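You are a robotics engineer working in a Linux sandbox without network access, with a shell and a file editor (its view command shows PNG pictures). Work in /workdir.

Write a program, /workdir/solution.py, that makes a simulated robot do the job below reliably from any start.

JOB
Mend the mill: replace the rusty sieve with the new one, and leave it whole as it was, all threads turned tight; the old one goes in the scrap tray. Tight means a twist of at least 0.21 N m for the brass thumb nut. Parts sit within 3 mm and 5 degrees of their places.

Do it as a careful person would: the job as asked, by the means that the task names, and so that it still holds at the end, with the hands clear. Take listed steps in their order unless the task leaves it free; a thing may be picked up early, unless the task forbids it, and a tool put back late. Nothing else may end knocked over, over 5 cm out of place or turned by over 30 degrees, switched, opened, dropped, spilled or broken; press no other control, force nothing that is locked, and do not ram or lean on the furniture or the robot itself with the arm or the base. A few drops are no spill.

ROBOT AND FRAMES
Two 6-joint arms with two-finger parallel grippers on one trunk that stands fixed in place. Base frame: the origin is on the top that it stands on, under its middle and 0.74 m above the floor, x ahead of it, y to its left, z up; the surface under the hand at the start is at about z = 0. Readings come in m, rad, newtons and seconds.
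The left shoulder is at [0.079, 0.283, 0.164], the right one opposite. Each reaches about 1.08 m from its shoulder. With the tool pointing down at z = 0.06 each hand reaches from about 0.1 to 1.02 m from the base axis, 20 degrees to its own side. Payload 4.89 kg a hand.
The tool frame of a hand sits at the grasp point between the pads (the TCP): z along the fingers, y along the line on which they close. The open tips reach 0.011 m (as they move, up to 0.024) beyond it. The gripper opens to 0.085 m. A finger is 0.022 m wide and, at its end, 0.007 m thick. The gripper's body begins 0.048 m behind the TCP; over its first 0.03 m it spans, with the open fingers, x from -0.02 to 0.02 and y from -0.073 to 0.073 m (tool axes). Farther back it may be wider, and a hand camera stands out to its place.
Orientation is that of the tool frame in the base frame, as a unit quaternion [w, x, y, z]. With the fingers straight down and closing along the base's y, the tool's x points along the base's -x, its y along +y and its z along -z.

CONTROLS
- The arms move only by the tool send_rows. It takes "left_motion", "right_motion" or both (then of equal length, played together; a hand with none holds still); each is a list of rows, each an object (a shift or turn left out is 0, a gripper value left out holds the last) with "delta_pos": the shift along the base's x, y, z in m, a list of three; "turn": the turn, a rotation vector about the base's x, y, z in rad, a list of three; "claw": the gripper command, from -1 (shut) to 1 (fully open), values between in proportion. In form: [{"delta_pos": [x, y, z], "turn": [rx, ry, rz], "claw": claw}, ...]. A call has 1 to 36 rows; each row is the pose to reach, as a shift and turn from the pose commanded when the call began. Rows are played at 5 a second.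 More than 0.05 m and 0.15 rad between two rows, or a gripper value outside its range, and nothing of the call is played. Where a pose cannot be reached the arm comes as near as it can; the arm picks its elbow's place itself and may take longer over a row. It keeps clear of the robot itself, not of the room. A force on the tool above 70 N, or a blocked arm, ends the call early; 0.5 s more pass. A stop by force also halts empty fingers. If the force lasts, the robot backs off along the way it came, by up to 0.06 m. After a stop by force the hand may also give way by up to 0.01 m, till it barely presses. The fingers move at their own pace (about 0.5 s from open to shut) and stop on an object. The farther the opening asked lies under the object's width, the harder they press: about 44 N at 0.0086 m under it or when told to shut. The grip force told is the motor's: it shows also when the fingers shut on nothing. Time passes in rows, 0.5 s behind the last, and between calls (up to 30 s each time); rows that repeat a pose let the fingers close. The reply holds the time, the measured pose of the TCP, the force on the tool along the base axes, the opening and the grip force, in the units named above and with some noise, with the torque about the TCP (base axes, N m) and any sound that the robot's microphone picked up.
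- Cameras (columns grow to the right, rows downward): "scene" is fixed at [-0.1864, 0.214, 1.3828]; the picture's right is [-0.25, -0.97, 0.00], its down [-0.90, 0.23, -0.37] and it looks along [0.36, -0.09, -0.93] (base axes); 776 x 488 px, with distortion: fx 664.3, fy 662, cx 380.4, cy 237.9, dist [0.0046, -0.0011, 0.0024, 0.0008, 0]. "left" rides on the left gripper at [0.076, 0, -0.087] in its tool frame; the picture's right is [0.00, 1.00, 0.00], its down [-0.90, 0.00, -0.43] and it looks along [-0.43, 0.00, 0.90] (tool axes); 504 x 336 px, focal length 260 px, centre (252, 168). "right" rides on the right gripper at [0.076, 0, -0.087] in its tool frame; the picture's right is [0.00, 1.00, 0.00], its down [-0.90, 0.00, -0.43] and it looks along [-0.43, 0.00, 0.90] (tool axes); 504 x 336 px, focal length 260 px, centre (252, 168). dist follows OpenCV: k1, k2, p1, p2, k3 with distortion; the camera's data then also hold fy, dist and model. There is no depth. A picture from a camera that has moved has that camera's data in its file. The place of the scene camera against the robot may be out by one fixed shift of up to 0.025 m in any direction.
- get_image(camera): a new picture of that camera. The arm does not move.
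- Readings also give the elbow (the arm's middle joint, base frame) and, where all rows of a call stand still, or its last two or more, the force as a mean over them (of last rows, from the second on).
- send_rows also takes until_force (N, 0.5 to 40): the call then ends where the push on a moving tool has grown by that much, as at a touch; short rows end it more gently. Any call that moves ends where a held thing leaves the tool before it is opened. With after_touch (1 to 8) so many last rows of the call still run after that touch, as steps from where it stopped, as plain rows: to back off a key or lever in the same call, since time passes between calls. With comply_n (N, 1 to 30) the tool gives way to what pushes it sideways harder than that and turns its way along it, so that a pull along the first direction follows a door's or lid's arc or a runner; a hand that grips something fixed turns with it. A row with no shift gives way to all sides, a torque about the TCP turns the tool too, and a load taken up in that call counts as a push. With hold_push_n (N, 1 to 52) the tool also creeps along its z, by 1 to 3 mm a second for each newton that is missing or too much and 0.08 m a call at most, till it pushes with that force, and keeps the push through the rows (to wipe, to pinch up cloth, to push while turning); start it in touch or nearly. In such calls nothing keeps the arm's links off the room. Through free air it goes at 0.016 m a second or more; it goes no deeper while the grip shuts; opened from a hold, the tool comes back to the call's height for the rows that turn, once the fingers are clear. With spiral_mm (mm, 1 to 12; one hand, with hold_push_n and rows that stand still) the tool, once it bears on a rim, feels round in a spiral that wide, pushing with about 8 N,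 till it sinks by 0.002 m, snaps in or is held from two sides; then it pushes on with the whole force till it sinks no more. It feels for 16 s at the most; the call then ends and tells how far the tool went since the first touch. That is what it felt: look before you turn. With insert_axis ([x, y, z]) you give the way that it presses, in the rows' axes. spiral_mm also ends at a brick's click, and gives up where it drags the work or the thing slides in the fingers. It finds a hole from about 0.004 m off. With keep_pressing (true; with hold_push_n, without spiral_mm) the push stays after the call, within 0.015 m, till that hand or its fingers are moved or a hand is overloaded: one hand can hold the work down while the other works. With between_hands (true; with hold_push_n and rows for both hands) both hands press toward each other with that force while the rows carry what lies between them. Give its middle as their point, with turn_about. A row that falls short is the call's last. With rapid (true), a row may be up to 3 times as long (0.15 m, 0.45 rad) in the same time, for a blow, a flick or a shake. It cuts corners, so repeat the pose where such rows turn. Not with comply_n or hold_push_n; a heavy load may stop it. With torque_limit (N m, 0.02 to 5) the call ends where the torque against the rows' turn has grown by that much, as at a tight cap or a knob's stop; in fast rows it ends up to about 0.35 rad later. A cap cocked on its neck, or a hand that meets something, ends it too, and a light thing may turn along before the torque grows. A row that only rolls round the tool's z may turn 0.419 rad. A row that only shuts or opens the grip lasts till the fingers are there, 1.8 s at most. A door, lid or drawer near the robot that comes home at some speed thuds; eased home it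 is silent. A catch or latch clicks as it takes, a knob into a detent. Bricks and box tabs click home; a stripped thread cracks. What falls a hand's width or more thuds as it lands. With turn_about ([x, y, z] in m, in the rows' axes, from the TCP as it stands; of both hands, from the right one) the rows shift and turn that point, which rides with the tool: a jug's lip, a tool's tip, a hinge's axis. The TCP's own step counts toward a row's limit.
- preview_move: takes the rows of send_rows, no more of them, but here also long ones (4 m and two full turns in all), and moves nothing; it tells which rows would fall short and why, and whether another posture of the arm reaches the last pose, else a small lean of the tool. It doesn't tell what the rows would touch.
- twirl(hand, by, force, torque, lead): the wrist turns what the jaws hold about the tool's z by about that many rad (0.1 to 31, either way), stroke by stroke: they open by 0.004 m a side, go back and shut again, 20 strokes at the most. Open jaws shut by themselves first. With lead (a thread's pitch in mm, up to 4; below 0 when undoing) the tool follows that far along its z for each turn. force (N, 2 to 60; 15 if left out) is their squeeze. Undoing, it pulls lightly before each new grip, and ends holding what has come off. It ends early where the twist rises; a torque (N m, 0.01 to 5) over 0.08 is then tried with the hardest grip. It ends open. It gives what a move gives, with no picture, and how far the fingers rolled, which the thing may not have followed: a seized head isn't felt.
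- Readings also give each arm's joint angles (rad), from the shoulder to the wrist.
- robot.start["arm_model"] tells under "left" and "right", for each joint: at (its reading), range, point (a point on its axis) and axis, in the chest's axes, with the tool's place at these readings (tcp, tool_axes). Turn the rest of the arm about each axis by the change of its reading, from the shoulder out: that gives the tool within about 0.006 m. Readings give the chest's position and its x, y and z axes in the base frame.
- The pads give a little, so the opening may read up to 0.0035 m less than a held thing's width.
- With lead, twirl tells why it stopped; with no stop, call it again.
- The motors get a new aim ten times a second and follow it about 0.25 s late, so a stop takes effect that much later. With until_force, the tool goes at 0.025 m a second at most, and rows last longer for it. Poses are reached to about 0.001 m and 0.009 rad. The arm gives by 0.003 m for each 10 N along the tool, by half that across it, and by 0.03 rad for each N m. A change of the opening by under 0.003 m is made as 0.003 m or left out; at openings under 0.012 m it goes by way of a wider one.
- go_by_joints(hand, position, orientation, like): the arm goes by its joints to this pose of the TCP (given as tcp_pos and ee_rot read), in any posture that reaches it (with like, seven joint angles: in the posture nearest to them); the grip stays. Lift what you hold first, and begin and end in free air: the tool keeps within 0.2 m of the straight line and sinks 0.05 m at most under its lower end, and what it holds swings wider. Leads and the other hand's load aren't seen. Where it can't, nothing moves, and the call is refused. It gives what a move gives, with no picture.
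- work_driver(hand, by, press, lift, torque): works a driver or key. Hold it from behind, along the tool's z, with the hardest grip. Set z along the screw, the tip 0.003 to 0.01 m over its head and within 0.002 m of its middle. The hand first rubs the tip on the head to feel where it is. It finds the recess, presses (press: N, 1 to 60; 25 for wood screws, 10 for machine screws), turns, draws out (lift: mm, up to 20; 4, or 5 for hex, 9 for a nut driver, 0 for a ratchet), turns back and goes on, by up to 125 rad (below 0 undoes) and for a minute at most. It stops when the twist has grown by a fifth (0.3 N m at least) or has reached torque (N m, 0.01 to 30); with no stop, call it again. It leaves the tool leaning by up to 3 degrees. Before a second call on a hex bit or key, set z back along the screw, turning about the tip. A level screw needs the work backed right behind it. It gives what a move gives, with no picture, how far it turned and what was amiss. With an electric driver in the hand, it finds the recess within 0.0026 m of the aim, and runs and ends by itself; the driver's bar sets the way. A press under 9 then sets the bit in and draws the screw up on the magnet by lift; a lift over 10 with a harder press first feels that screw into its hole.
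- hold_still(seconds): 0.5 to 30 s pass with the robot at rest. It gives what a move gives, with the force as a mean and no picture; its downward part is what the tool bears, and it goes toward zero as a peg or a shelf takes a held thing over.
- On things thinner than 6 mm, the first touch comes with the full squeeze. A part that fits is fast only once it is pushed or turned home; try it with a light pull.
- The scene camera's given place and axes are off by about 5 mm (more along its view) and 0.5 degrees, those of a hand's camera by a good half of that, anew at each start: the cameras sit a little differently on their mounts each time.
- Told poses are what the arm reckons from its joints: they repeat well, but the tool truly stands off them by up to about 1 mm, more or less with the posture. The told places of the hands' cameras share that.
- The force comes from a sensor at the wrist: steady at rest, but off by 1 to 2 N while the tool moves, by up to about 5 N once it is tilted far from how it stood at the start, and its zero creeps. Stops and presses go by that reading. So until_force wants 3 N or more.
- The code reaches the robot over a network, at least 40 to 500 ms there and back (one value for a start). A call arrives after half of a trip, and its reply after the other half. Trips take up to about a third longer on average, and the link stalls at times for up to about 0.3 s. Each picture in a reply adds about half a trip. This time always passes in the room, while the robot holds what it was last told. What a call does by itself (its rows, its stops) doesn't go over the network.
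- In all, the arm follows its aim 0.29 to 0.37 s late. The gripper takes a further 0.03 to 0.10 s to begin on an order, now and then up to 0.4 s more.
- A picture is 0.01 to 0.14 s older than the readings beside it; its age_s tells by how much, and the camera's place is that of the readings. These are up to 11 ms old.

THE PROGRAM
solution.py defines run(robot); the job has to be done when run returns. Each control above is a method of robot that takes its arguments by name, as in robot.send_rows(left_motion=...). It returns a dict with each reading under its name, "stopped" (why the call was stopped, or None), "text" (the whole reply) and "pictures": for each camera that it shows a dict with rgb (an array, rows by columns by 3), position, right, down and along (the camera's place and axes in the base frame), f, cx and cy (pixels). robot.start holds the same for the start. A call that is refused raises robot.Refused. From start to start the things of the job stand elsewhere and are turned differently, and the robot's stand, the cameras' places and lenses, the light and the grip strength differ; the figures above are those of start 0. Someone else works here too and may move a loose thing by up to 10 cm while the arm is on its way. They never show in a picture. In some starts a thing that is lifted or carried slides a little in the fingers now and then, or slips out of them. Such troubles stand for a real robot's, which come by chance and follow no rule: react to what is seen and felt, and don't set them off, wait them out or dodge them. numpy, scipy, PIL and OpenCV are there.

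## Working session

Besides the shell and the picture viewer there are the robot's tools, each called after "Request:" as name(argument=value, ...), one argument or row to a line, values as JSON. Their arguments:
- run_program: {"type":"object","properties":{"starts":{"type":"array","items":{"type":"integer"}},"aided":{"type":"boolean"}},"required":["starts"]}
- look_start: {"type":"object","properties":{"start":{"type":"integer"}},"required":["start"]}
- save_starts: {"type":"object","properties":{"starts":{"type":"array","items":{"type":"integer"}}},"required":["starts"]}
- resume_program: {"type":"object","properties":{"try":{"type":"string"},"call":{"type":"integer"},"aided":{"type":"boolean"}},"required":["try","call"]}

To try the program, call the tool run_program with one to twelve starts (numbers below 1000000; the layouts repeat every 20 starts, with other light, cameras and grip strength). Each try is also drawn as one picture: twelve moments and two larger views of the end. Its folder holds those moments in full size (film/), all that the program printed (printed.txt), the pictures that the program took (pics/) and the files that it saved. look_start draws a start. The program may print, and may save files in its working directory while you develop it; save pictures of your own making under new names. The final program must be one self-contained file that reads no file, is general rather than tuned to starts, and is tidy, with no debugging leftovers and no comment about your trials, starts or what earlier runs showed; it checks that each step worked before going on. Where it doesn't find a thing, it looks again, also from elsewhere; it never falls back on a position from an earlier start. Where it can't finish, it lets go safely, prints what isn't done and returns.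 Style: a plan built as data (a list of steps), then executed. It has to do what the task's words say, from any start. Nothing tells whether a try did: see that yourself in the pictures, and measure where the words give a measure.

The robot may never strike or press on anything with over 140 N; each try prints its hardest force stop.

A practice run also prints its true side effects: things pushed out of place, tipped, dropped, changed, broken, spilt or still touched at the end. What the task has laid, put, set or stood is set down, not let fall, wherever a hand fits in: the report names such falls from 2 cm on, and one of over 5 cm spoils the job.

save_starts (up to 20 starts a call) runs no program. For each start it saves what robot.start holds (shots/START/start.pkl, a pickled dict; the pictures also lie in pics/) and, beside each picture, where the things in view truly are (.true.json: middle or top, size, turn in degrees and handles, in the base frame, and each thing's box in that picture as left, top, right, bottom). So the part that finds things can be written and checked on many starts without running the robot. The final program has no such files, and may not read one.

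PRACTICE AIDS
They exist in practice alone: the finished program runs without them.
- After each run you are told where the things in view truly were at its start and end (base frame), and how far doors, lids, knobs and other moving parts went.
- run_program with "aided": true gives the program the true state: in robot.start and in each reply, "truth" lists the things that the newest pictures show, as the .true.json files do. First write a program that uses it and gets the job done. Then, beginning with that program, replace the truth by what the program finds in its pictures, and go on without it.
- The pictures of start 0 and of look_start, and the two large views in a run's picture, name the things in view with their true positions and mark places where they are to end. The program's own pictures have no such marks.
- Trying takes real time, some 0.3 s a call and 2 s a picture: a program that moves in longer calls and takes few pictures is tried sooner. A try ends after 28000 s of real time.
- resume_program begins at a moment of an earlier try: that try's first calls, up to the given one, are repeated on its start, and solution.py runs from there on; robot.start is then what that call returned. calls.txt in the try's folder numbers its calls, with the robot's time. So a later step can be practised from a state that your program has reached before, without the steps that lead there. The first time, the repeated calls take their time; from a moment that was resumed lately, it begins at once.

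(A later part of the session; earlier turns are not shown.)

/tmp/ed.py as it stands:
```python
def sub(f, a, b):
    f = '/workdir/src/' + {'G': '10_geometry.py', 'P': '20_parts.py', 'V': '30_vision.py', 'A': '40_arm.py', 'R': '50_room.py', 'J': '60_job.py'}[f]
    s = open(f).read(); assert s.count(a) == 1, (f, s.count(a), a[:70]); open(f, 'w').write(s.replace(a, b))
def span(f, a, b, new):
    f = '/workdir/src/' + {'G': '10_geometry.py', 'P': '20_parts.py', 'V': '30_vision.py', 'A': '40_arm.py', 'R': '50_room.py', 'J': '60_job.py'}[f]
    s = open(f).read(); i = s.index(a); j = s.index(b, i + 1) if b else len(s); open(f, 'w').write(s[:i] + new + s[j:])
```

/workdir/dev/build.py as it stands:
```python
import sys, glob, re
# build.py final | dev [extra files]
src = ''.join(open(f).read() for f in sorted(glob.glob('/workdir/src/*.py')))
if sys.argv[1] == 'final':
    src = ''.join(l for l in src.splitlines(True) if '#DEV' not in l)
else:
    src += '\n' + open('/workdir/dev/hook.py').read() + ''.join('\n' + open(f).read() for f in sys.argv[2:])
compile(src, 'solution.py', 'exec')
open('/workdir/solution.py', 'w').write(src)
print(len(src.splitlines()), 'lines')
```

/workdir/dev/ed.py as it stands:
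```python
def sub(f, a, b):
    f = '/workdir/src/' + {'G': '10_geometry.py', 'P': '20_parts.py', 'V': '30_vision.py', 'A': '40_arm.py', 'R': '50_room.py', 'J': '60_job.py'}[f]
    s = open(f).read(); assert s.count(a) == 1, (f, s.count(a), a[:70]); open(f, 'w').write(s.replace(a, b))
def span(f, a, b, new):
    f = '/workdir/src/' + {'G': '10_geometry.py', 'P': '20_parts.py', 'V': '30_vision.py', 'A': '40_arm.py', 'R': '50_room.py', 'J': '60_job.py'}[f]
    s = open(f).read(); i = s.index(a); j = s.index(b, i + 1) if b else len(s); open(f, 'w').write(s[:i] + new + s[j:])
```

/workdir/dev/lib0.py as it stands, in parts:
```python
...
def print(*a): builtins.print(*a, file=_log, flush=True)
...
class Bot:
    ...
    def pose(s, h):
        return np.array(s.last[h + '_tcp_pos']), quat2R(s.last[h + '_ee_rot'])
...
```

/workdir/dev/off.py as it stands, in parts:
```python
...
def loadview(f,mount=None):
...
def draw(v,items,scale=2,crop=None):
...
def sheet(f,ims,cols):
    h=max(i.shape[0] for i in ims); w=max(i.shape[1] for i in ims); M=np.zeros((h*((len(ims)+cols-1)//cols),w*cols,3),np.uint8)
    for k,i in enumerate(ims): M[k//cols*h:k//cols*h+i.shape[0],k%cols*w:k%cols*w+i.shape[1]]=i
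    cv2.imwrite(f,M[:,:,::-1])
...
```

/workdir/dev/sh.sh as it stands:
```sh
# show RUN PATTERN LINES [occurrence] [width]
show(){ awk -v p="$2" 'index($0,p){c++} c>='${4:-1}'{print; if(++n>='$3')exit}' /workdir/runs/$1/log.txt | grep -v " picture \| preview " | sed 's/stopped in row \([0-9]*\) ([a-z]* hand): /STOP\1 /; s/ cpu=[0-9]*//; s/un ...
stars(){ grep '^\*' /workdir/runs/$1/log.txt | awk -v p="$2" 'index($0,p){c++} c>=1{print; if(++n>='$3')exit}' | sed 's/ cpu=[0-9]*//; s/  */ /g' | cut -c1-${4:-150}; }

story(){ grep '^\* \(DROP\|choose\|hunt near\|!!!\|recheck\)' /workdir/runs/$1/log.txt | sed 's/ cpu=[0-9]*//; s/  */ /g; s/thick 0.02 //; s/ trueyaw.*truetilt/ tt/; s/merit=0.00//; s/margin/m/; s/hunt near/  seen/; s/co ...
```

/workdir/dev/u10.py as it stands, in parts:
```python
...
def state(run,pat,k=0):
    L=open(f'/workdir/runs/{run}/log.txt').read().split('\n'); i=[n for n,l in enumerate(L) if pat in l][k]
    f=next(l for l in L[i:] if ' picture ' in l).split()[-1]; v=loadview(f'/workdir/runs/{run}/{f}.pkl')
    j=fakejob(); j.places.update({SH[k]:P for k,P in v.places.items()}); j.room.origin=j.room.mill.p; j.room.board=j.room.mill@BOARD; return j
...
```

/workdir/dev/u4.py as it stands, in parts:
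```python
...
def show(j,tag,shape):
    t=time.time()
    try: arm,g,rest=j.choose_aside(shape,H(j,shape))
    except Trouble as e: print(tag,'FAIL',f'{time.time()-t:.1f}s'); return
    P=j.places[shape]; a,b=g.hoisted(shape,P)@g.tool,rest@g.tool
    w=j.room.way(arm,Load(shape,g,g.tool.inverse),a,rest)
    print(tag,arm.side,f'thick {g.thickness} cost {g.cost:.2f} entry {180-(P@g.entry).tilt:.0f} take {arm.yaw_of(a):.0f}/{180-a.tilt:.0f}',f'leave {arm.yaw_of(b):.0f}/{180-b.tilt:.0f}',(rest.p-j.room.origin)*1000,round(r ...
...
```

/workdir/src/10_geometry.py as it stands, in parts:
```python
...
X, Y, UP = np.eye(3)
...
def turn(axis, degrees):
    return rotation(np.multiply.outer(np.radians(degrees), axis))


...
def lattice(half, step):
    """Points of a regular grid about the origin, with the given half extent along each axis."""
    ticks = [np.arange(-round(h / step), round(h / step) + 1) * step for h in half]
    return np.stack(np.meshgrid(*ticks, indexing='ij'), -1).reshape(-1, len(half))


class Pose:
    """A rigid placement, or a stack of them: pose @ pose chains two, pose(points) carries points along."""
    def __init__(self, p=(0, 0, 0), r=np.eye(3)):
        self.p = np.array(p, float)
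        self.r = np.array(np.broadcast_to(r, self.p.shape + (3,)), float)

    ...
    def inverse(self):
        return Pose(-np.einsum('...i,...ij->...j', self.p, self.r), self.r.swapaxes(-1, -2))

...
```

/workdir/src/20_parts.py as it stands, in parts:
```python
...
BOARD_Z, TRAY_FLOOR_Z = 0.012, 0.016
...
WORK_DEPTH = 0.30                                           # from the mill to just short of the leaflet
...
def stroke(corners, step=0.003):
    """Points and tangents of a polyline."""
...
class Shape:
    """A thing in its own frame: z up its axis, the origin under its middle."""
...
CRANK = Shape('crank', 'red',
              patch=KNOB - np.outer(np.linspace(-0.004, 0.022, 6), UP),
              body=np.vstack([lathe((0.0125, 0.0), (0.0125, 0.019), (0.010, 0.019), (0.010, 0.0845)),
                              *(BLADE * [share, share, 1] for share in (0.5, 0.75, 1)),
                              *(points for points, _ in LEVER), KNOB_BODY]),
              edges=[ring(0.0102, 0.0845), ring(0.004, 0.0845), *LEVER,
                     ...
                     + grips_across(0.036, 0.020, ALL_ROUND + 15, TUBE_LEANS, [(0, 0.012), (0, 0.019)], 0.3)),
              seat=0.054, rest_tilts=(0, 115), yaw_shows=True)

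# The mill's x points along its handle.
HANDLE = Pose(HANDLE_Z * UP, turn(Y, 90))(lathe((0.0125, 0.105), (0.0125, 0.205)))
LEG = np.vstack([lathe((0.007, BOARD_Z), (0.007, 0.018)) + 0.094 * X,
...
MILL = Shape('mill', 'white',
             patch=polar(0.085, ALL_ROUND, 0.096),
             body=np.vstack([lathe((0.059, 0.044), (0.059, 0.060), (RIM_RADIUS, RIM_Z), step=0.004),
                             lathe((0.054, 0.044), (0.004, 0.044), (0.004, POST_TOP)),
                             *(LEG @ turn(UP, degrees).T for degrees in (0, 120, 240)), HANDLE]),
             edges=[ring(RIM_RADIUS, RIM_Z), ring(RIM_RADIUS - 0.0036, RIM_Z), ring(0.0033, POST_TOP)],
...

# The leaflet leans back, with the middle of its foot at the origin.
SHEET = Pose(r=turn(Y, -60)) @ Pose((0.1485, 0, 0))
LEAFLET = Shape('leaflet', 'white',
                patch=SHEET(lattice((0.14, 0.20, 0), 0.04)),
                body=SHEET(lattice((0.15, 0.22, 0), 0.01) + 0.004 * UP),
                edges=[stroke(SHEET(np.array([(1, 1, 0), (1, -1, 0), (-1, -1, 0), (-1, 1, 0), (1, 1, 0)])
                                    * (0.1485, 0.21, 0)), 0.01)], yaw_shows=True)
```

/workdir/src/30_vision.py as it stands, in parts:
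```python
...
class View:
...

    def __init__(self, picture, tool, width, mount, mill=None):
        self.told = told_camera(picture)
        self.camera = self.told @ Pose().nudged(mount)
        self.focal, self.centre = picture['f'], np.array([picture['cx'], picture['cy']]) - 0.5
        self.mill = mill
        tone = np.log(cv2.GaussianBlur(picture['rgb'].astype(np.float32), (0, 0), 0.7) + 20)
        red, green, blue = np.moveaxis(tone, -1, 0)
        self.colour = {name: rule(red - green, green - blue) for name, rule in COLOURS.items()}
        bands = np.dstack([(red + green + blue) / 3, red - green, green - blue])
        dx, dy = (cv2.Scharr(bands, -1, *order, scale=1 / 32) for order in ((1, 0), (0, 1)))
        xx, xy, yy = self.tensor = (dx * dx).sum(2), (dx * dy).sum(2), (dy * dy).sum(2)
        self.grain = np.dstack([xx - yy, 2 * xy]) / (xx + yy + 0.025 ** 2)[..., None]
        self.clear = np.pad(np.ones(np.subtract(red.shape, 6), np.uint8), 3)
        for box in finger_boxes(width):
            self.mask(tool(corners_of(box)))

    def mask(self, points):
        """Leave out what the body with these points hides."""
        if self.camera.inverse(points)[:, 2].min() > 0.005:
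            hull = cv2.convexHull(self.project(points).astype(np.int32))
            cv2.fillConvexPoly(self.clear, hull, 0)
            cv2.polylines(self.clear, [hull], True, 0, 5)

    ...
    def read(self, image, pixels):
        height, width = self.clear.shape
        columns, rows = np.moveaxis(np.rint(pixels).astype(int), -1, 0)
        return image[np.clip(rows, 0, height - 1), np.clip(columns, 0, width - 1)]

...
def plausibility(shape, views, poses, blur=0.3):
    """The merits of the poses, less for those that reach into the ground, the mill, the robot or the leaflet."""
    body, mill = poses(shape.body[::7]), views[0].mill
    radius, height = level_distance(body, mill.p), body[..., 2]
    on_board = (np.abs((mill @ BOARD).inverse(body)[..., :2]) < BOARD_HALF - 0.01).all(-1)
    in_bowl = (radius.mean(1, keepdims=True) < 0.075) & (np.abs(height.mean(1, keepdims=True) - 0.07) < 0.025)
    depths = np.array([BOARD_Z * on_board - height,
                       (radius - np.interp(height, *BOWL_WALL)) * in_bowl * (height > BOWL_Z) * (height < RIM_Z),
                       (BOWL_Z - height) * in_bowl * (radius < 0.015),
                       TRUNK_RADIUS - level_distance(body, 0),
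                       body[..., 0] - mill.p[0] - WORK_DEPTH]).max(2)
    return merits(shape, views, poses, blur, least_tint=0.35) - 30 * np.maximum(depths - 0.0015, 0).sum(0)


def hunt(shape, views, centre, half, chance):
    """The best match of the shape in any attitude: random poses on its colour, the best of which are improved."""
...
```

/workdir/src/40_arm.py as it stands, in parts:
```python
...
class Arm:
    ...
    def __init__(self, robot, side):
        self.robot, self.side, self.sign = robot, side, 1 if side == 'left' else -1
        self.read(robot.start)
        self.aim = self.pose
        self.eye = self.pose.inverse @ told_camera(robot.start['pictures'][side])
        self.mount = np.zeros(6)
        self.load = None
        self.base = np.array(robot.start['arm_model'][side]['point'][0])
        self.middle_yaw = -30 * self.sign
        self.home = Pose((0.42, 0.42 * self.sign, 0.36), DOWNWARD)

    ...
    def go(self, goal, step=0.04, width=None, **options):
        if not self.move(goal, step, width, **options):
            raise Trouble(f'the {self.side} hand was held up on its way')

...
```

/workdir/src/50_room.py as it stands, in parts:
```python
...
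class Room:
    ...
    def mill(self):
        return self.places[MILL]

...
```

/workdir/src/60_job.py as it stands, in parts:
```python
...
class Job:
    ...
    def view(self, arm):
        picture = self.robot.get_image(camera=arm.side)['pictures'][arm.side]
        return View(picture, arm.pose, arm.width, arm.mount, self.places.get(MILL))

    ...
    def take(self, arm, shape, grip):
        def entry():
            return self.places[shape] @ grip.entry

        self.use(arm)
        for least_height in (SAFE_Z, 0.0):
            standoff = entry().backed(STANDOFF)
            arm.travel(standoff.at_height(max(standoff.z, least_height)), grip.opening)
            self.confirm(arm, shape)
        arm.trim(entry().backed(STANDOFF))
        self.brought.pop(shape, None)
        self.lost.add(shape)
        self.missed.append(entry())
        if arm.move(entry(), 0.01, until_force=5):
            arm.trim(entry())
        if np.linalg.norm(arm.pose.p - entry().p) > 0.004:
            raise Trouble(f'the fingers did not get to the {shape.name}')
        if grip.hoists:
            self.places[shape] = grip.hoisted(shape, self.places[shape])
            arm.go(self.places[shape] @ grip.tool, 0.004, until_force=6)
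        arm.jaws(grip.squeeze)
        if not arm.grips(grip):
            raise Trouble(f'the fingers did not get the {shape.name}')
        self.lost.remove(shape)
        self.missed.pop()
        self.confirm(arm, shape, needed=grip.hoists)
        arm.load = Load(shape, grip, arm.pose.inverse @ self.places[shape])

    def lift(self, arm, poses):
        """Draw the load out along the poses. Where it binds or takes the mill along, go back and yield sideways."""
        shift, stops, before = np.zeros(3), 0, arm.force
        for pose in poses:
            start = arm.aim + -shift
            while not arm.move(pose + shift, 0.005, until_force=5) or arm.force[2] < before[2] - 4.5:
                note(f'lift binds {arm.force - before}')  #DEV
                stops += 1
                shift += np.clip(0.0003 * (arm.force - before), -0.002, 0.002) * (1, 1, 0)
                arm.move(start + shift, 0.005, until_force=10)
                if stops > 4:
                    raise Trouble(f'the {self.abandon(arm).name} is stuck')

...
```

View /workdir/runs/030_start89/film.png

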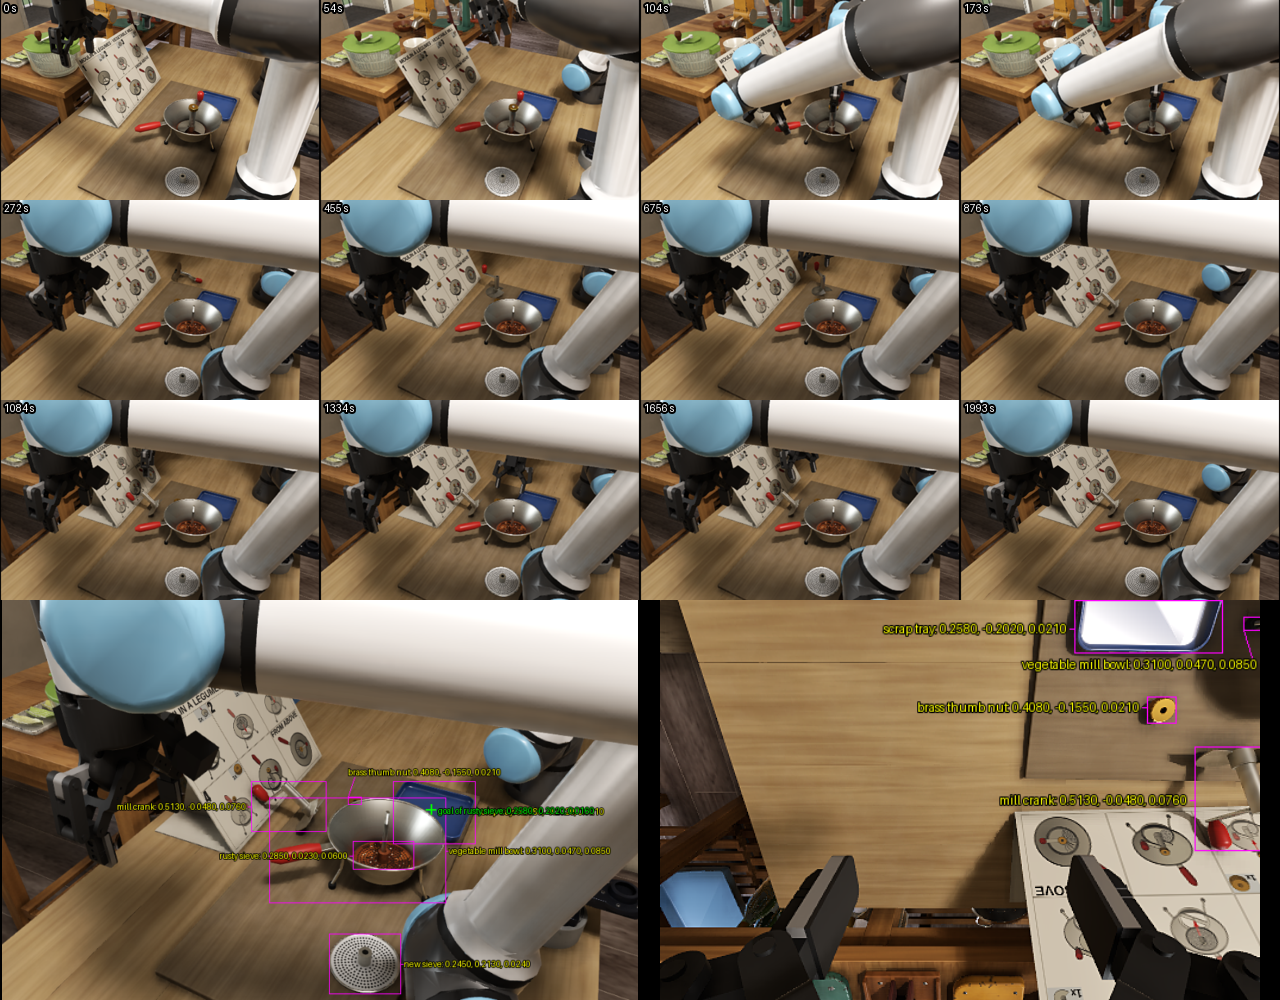

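```bash
cd /workdir && . dev/sh.sh; show 030_start94 "take -114/38" 26 1 140; echo; show 030_start85 "take -81/34" 30 1 130; ls runs/030_start94 | grep -v "pkl\|png"
```

```text
* choose right margin 0.005 thick 0.02 cost 0.80 take -114/38 leave -47/80 exits 1 crank p=[ 403.4 -219.7 12. ] yaw=28.4 tilt=0.0 merit=0.00
#592 [1181] r [ 391.2 -168.4 215. ] yaw=135/0 w=85.0 F=[-1.1, 0.1, -0.5] Mz=-0.01 
#593 [1189] r [ 417.4 -130.3 215.2] yaw=-114/38 w=38.2 F=[0.6, 0.1, -1.7] Mz=-0.02 
#594 [1190] r [ 417.4 -130.5 215.1] yaw=-114/38 w=38.2 F=[0.6, 0.0, -1.9] Mz=-0.03 
* confirm crank p=[ 379.4 -185.4 55.8] yaw=-22.1 tilt=115.7 merit=0.82 ERR=[-0.3 -1.8 -2.1] trueyaw=-22.0 truetilt=115
#596 [1191] r [ 417.9 -129.4 215. ] yaw=-114/38 w=38.2 F=[0.7, 0.1, -1.8] Mz=-0.03 
#597 [1197] r [ 418.2 -129.6 86. ] yaw=-114/38 w=38.2 F=[0.7, 0.5, -1.5] Mz=0.0 {'uf': 6} 
* confirm crank p=[ 379.2 -185.2 56.5] yaw=-22.0 tilt=115.8 merit=0.87 ERR=[-0.8 -1.4 -1.6] trueyaw=-22.0 truetilt=115
#599 [1200] r [ 400. -146.7 55.5] yaw=-114/39 w=38.2 F=[1.2, 0.9, -1.4] Mz=0.0 {'uf': 5} 
#600 [1201] r [ 400. -146.6 55.6] yaw=-114/39 w=18.7 F=[1.2, 0.9, -1.0] Mz=-0.05 
* confirm crank p=[ 378.4 -185.6 56.4] yaw=-22.5 tilt=115.3 merit=1.01 ERR=[-0.3 -2. -1.3] trueyaw=-21.0 truetilt=115
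#602 [1206] r [ 399.8 -146.6 127.1] yaw=-114/39 w=18.7 F=[1.3, 0.5, -2.6] Mz=-0.05 {'uf': 5} 
* held [-0.1 -0.4 -0.1] crank p=[ 378.1 -186. 127.8] yaw=-22.5 tilt=115.3 merit=0.94 ERR=[-0.5 -2.4 -0.9] trueyaw=-21.0 truetilt=115
#604 [1212] r [ 417.2 -232.8 110. ] yaw=-46/80 w=18.7 F=[-1.9, 0.9, -5.2] Mz=-0.13 
#605 [1213] r [ 416.7 -232.5 87.1] yaw=-46/80 w=18.7 F=[-1.7, 0.7, -5.9] Mz=-0.12 
#606 [1215] r [ 416.9 -232.6 62.3] yaw=-46/80 w=18.7 F=[-1.7, 1.2, -5.4] Mz=-0.06 {'uf': 4} 
#607 [1217] r [ 416.9 -232.5 50.1] yaw=-46/80 w=18.7 F=[-1.2, 1.1, -4.0] Mz=-0.09 {'uf': 3.5} STOP8 the force on the tool changed 
#608 [1218] r [ 416.9 -232.5 50. ] yaw=-46/80 w=37.8 F=[-1.3, 1.0, -4.3] Mz=-0.06 
#609 [1219] r [ 444.3 -261.4 57. ] yaw=-46/80 w=37.8 F=[-1.9, 1.2, -4.4] Mz=-0.1 
#611 [1222] r [ 443.5 -261.1 215.7] yaw=-46/80 w=37.8 F=[-1.5, 0.8, -5.2] Mz=-0.12 
#612 [1225] r [ 448.8 -210.3 275.8] yaw=0/25 w=84.6 F=[-0.7, 0.1, -2.1] Mz=0.04 

* choose left margin 0.005 thick 0.02 cost 0.60 take -81/34 leave -77/40 exits 1 crank p=[360.6 311.2 12. ] yaw=-61.7 tilt=0.0 mer
#364 [817] l [413.2 245.3 214.7] yaw=-135/0 w=85.1 F=[0.0, 0.0, 0.2] Mz=0.0 
#365 [821] l [424.7 229.2 214.8] yaw=-81/34 w=38.4 F=[-0.9, -0.6, 0.4] Mz=-0.03 
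* confirm crank p=[380.9 292.5 57.1] yaw=-89.8 tilt=68.8 merit=0.82 ERR=[ 1.1 -0.4 -0.9] trueyaw=-89.0 truetilt=68
#367 [823] l [425.1 229.1 214.4] yaw=-81/34 w=38.4 F=[-1.1, -0.3, 0.3] Mz=-0.02 
#368 [827] l [425. 228.2 123.4] yaw=-81/35 w=38.4 F=[-0.7, -0.1, 0.3] Mz=0.01 {'uf': 6} 
* confirm crank p=[380.3 292.8 56.3] yaw=-91.1 tilt=68.4 merit=0.90 ERR=[ 0.1 -0.2 -1.2] trueyaw=-89.0 truetilt=68
#370 [829] l [424.3 230. 123.5] yaw=-81/34 w=38.4 F=[-1.0, -0.3, 0.1] Mz=-0.01 
#371 [832] l [406.6 243.6 90.6] yaw=-81/34 w=38.4 F=[-0.4, -0.4, 0.3] Mz=0.02 {'uf': 5} 
#372 [834] l [406.4 243.6 91.5] yaw=-82/35 w=18.2 F=[-0.9, -0.1, 3.7] Mz=0.03 
* confirm crank p=[380.4 292.4 57.4] yaw=-89.3 tilt=68.1 merit=0.62 ERR=[ 0.3 -0.2 0.3] trueyaw=-77.0 truetilt=69
#374 [838] l [406.5 243.6 149.8] yaw=-82/35 w=18.2 F=[-0.3, 0.1, -1.3] Mz=0.04 {'uf': 5} 
* lift binds [ 0.6 0.2 -5. ]
#375 [841] l [406.9 244.1 91.5] yaw=-82/35 w=18.2 F=[-1.3, 0.7, 2.8] Mz=0.03 {'uf': 10} 
#376 [845] l [406.7 244.2 150.2] yaw=-82/35 w=18.2 F=[-1.0, 0.2, -1.3] Mz=0.01 {'uf': 5} 
* lift binds [-0.1 0.3 -5. ]
#377 [848] l [406.9 243.8 91.4] yaw=-82/35 w=18.2 F=[-1.3, 0.5, 1.9] Mz=0.02 {'uf': 10} 
#378 [852] l [406.8 244.2 150. ] yaw=-82/35 w=18.2 F=[-1.3, -0.2, -0.9] Mz=-0.02 {'uf': 5} 
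* lift binds [-0.4 -0.1 -4.6]
#379 [856] l [406.9 244.4 91.4] yaw=-82/35 w=18.2 F=[-0.5, -0.5, 0.7] Mz=0.02 {'uf': 10} 
#380 [859] l [406.7 244.7 149.4] yaw=-82/35 w=18.2 F=[-0.9, -0.2, -1.2] Mz=-0.01 {'uf': 5} 
* lift binds [ 0. -0.1 -4.9]
#381 [863] l [406.8 244.2 91.4] yaw=-82/35 w=18.2 F=[-0.7, 0.5, 0.8] Mz=0.03 {'uf': 10} 
#382 [866] l [406.8 244.3 150.2] yaw=-82/35 w=18.2 F=[-0.6, -0.2, -0.8] Mz=0.0 {'uf': 5} 
* lift binds [ 0.3 -0.1 -4.5]
#383 [870] l [406.9 244. 92.3] yaw=-82/35 w=18.2 F=[-2.8, 1.7, 7.0] Mz=-0.04 {'uf': 10} 
#384 [871] l [406.9 244. 92.2] yaw=-82/35 w=38.1 F=[-1.0, -0.2, 0.6] Mz=0.01 
calls.txt
film
log.txt
pics
printed.txt
solution.py
```

```bash
cd /workdir; . dev/sh.sh; grep -n "DROP\|slipped" runs/030_start94/log.txt | cut -c1-90; show 030_start94 "DROP crank" 6 3 140; tail -5 runs/030_start94/calls.txt | cut -c1-200
```

```text
159:* DROP crank at [ 401. -213.  179.] cpu=10
270:* !!!!! topple: the crank slipped out of the fingers cpu=81
382:* !!!!! topple: the crank slipped out of the fingers cpu=157
470:* DROP crank at [403. -41. 136.] cpu=192
540:* DROP crank at [ 403. -220.  140.] cpu=218
* DROP crank at [ 403. -220. 140.]
#536 [1059] r [ 402.8 -219.9 223.6] yaw=28/0 w=38.2 F=[-0.3, 0.1, 0.0] Mz=-0.01 heard: thud
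#537 [1061] r [ 403.1 -219.8 263.7] yaw=28/0 w=38.2 F=[-0.1, 0.2, -0.3] Mz=-0.01 
* ===== stand up
#539 [1063] r [ 447.8 -212. 275.7] yaw=0/25 w=85.0 F=[-1.5, 0.3, -1.9] Mz=0.06 
639 1273.5 s send_rows
640 1276.0 s send_rows
641 1276.1 s get_image
642 1299.1 s send_rows
643 1303.4 s send_rows
```

View /workdir/runs/030_start94/film.png

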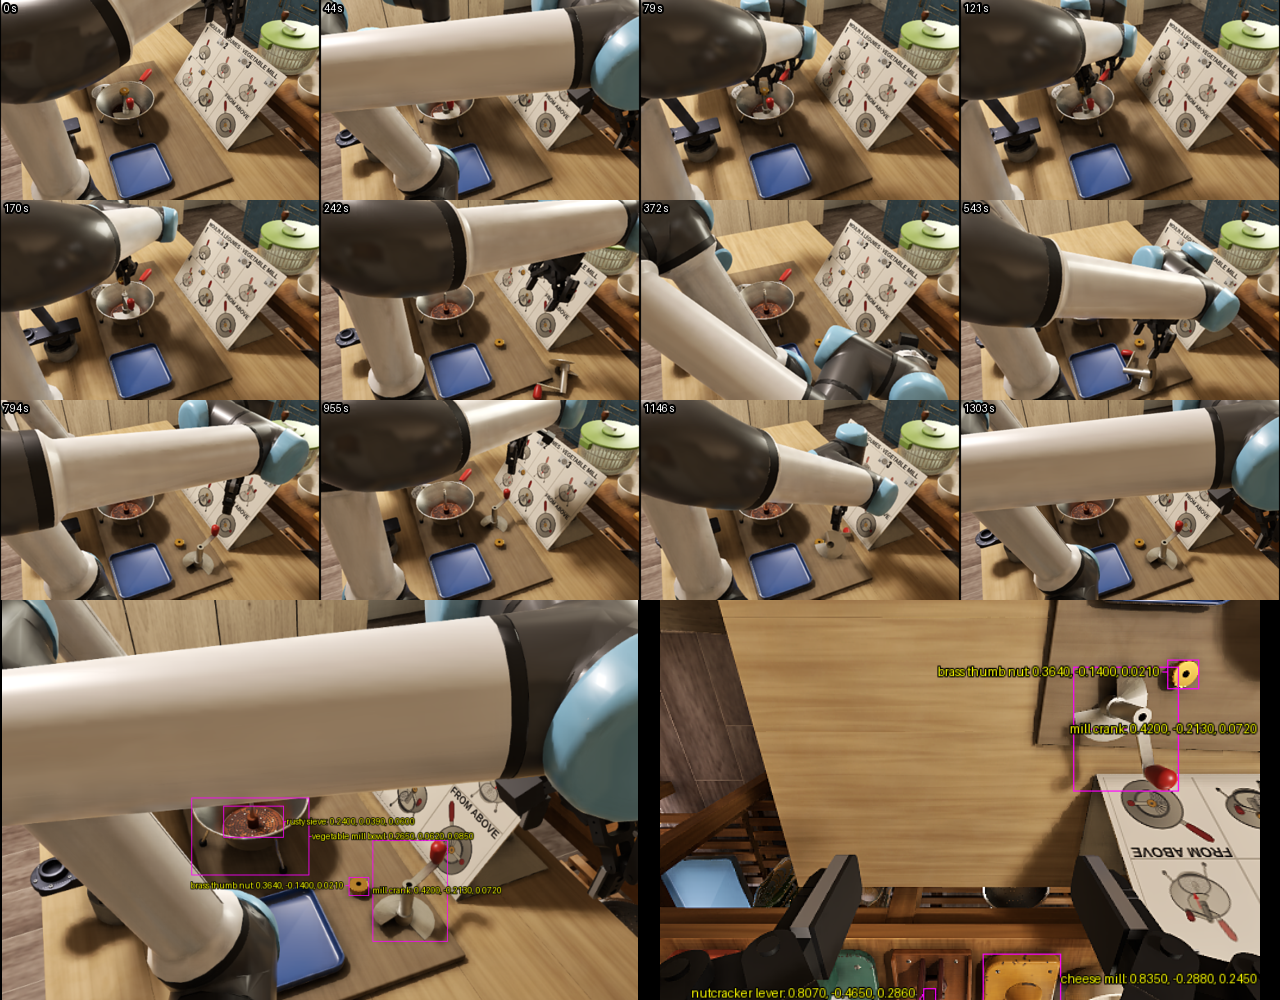

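```bash
cd /workdir && python3 - <<'E'
import sys; sys.path.insert(0,'dev')
from ed import *
sub('V',"def __init__(self, picture, tool, width, mount, mill=None):","def __init__(self, picture, tool, width, mount, places):")
sub('V',"        self.mill = mill\n","        self.mill, self.leaflet = places.get(MILL), places.get(LEAFLET)\n")
sub('J',"arm.mount, self.places.get(MILL))","arm.mount, self.places)")
sub('V',"""    depths = np.array([BOARD_Z""","""    if leaflet:
        on_sheet = (leaflet @ SHEET).inverse(body)
        too_far = np.minimum(-on_sheet[..., 2], SHEET_HALF[1] - np.abs(on_sheet[..., 1])) - 0.005
    else:
        too_far = body[..., 0] - mill.p[0] - WORK_DEPTH
    depths = np.array([BOARD_Z""")
sub('V',"""                       body[..., 0] - mill.p[0] - WORK_DEPTH]).max(2)""","""                       too_far]).max(2)""")
sub('V',"body, mill = poses(shape.body[::7]), views[0].mill","body, mill, leaflet = poses(shape.body[::7]), views[0].mill, views[0].leaflet")
span('P',"# The leaflet leans back",None,'''# The leaflet leans back, with the middle of its foot at the origin.
SHEET_HALF = np.array([0.1485, 0.210, 0.0])
SHEET = Pose(r=turn(Y, -60)) @ Pose(SHEET_HALF * X)
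LEAFLET = Shape('leaflet', 'white',
                patch=SHEET(lattice(SHEET_HALF - 0.01 * (X + Y), 0.04)),
                body=SHEET(lattice(SHEET_HALF + 0.01 * Y, 0.01) + 0.004 * UP),
                edges=[stroke(SHEET(SHEET_HALF * [X + Y, X - Y, -X - Y, Y - X, X + Y]), 0.01)], yaw_shows=True)
''')
sub('P',"yaw_shows=True)\n\n\n# The leaflet","yaw_shows=True)\n\n# The leaflet")
sub('A',"        self.load = None\n","        self.load = None\n        self.idle_force = self.force    # as read just before the fingers last went to a part\n")
sub('J',"""        self.brought.pop(shape, None)
        self.lost.add(shape)
        self.missed""","""        arm.idle_force = arm.force
        self.brought.pop(shape, None)
        self.lost.add(shape)
        self.missed""")
sub('J',"""        shift, stops, before = np.zeros(3), 0, arm.force
""","""        bearing_down = max(arm.force[2] - arm.idle_force[2], 0)
        shift, stops, before = np.zeros(3), 0, arm.force - bearing_down * UP
        if bearing_down > 2:
            arm.go(arm.aim + 0.0004 * bearing_down * UP)
""")
E
sed -i 's/v=View(p,tool,L\[h+._width.\],mount);/v=View(p,tool,L[h+"_width"],mount,{});/; s/v.mill=v.places.get(.mill.)/v.mill=v.places.get("mill"); v.leaflet=v.places.get("leaflet")/' dev/off.py; grep -n "View(" dev/*.py | cut -c1-120; grep -n "picture" runs/030_start89/log.txt | sed -n '/./p' | awk -F: '$1>'$(grep -n "DROP crank" runs/030_start89/log.txt | sed -n 3p | cut -d: -f1) | head -9; grep "leaflet" runs/030_start89/log.txt | cut -c1-140
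```

```text
dev/off.py:11:    v=View(p,tool,L[h+"_width"],mount,{}); v.rgb=p['rgb']; v.tool=tool; v.hand=h; v.file=f; v.width=L[h+'_
369:#356 picture 074_r
371:#359 picture 075_r
373:#362 picture 076_r
375:#365 picture 077_r
378:#368 picture 078_r
380:#371 picture 079_r
382:#374 picture 080_r
384:#377 picture 081_r
387:#380 picture 082_r
* ===== see where the leaflet stands cpu=5
* leaflet leaflet p=[ 562.6 -122.7    0. ] yaw=0.2 tilt=0.0 merit=0.84 ERR=[-0.9  0.5  0. ] trueyaw=-88.0 truetilt=0 cpu=6
```

```bash
cd /workdir && cat > /tmp/c.py <<'E'
exec(open('/workdir/dev/u10.py').read().rsplit('if __name__',1)[0])
vs=[loadview(f'/workdir/runs/030_start89/{n:03d}_r.pkl') for n in range(74,82)]
for v in vs: v.mask(v.mill(HANDLE))
rng=np.random.default_rng(0)
for k in range(2):
    m=hunt(CRANK,vs[:4],np.array([0.448,-0.054,0.08]),(0.18,0.18,0.08),rng); print(m.pose.p*1000,m.pose.tilt,m.merit)
    m=hunt(CRANK,vs,m.pose(CRANK.middle),(0.085,)*3,rng); print(m.pose.p*1000,m.pose.tilt,m.merit, m.pose(CRANK.middle))
j=state('030_start89','was not found'); j.places[CRANK]=m.pose; show(j,'89',CRANK)
sheet('/tmp/s.png',[draw(v,[(CRANK,m.pose)],1) for v in vs[2:]],3)
E
python3 /tmp/c.py
```

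```text
[456.86 -50.63  46.64] 47.790776277123506 0.8618830892577409
[456.92 -50.81  46.7 ] 47.532373457166564 0.8141420496017616 [ 0.51 -0.05  0.08]
[456.86 -50.62  46.74] 47.79143024106508 0.8588124879037513
[456.92 -50.79  46.63] 47.546607423141644 0.810599285054282 [ 0.51 -0.05  0.08]
89 right thick 0.02 cost 0.40 entry 28 take 36/28 leave 45/30 [ 160. -260.   12.] 0 room 0.0177 0.03 exits 1 1.1s
```

View /tmp/s.png

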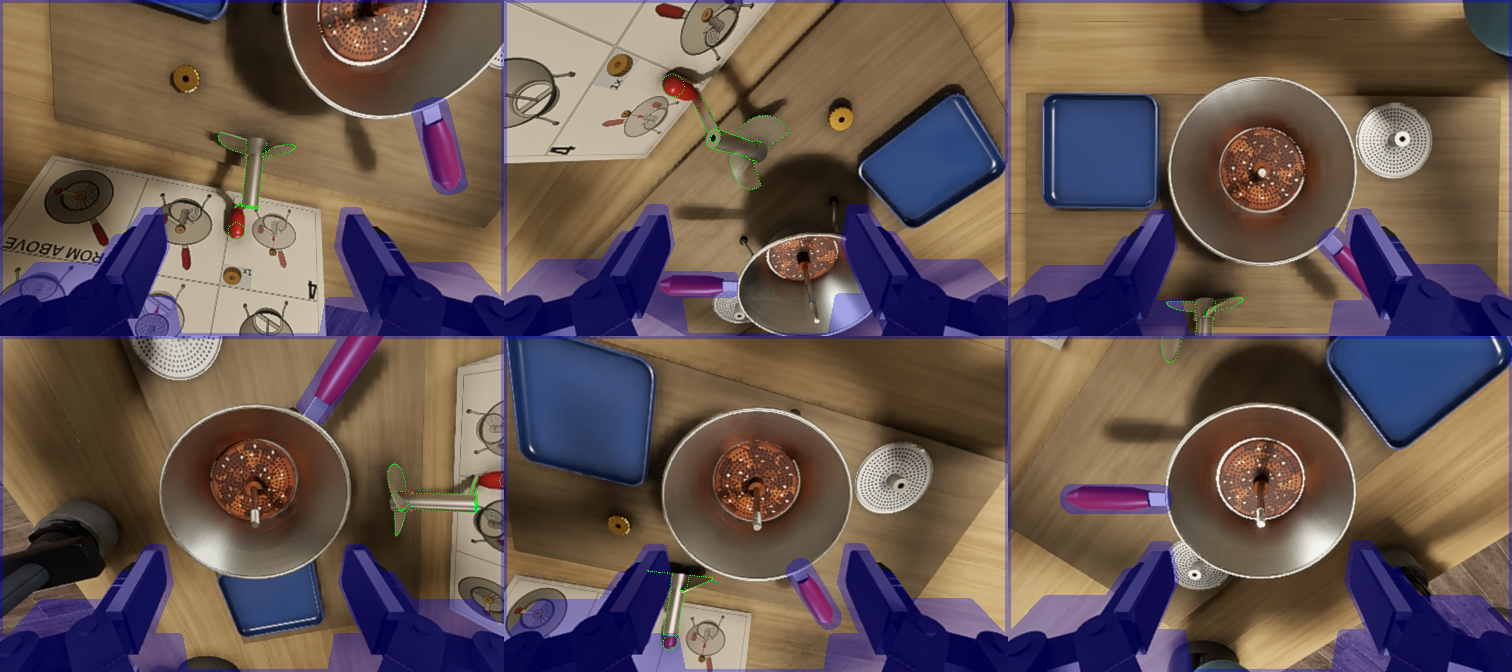

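```bash
cd /workdir && python3 dev/build.py dev dev/drop_real.py
```

```text
1774 lines
```

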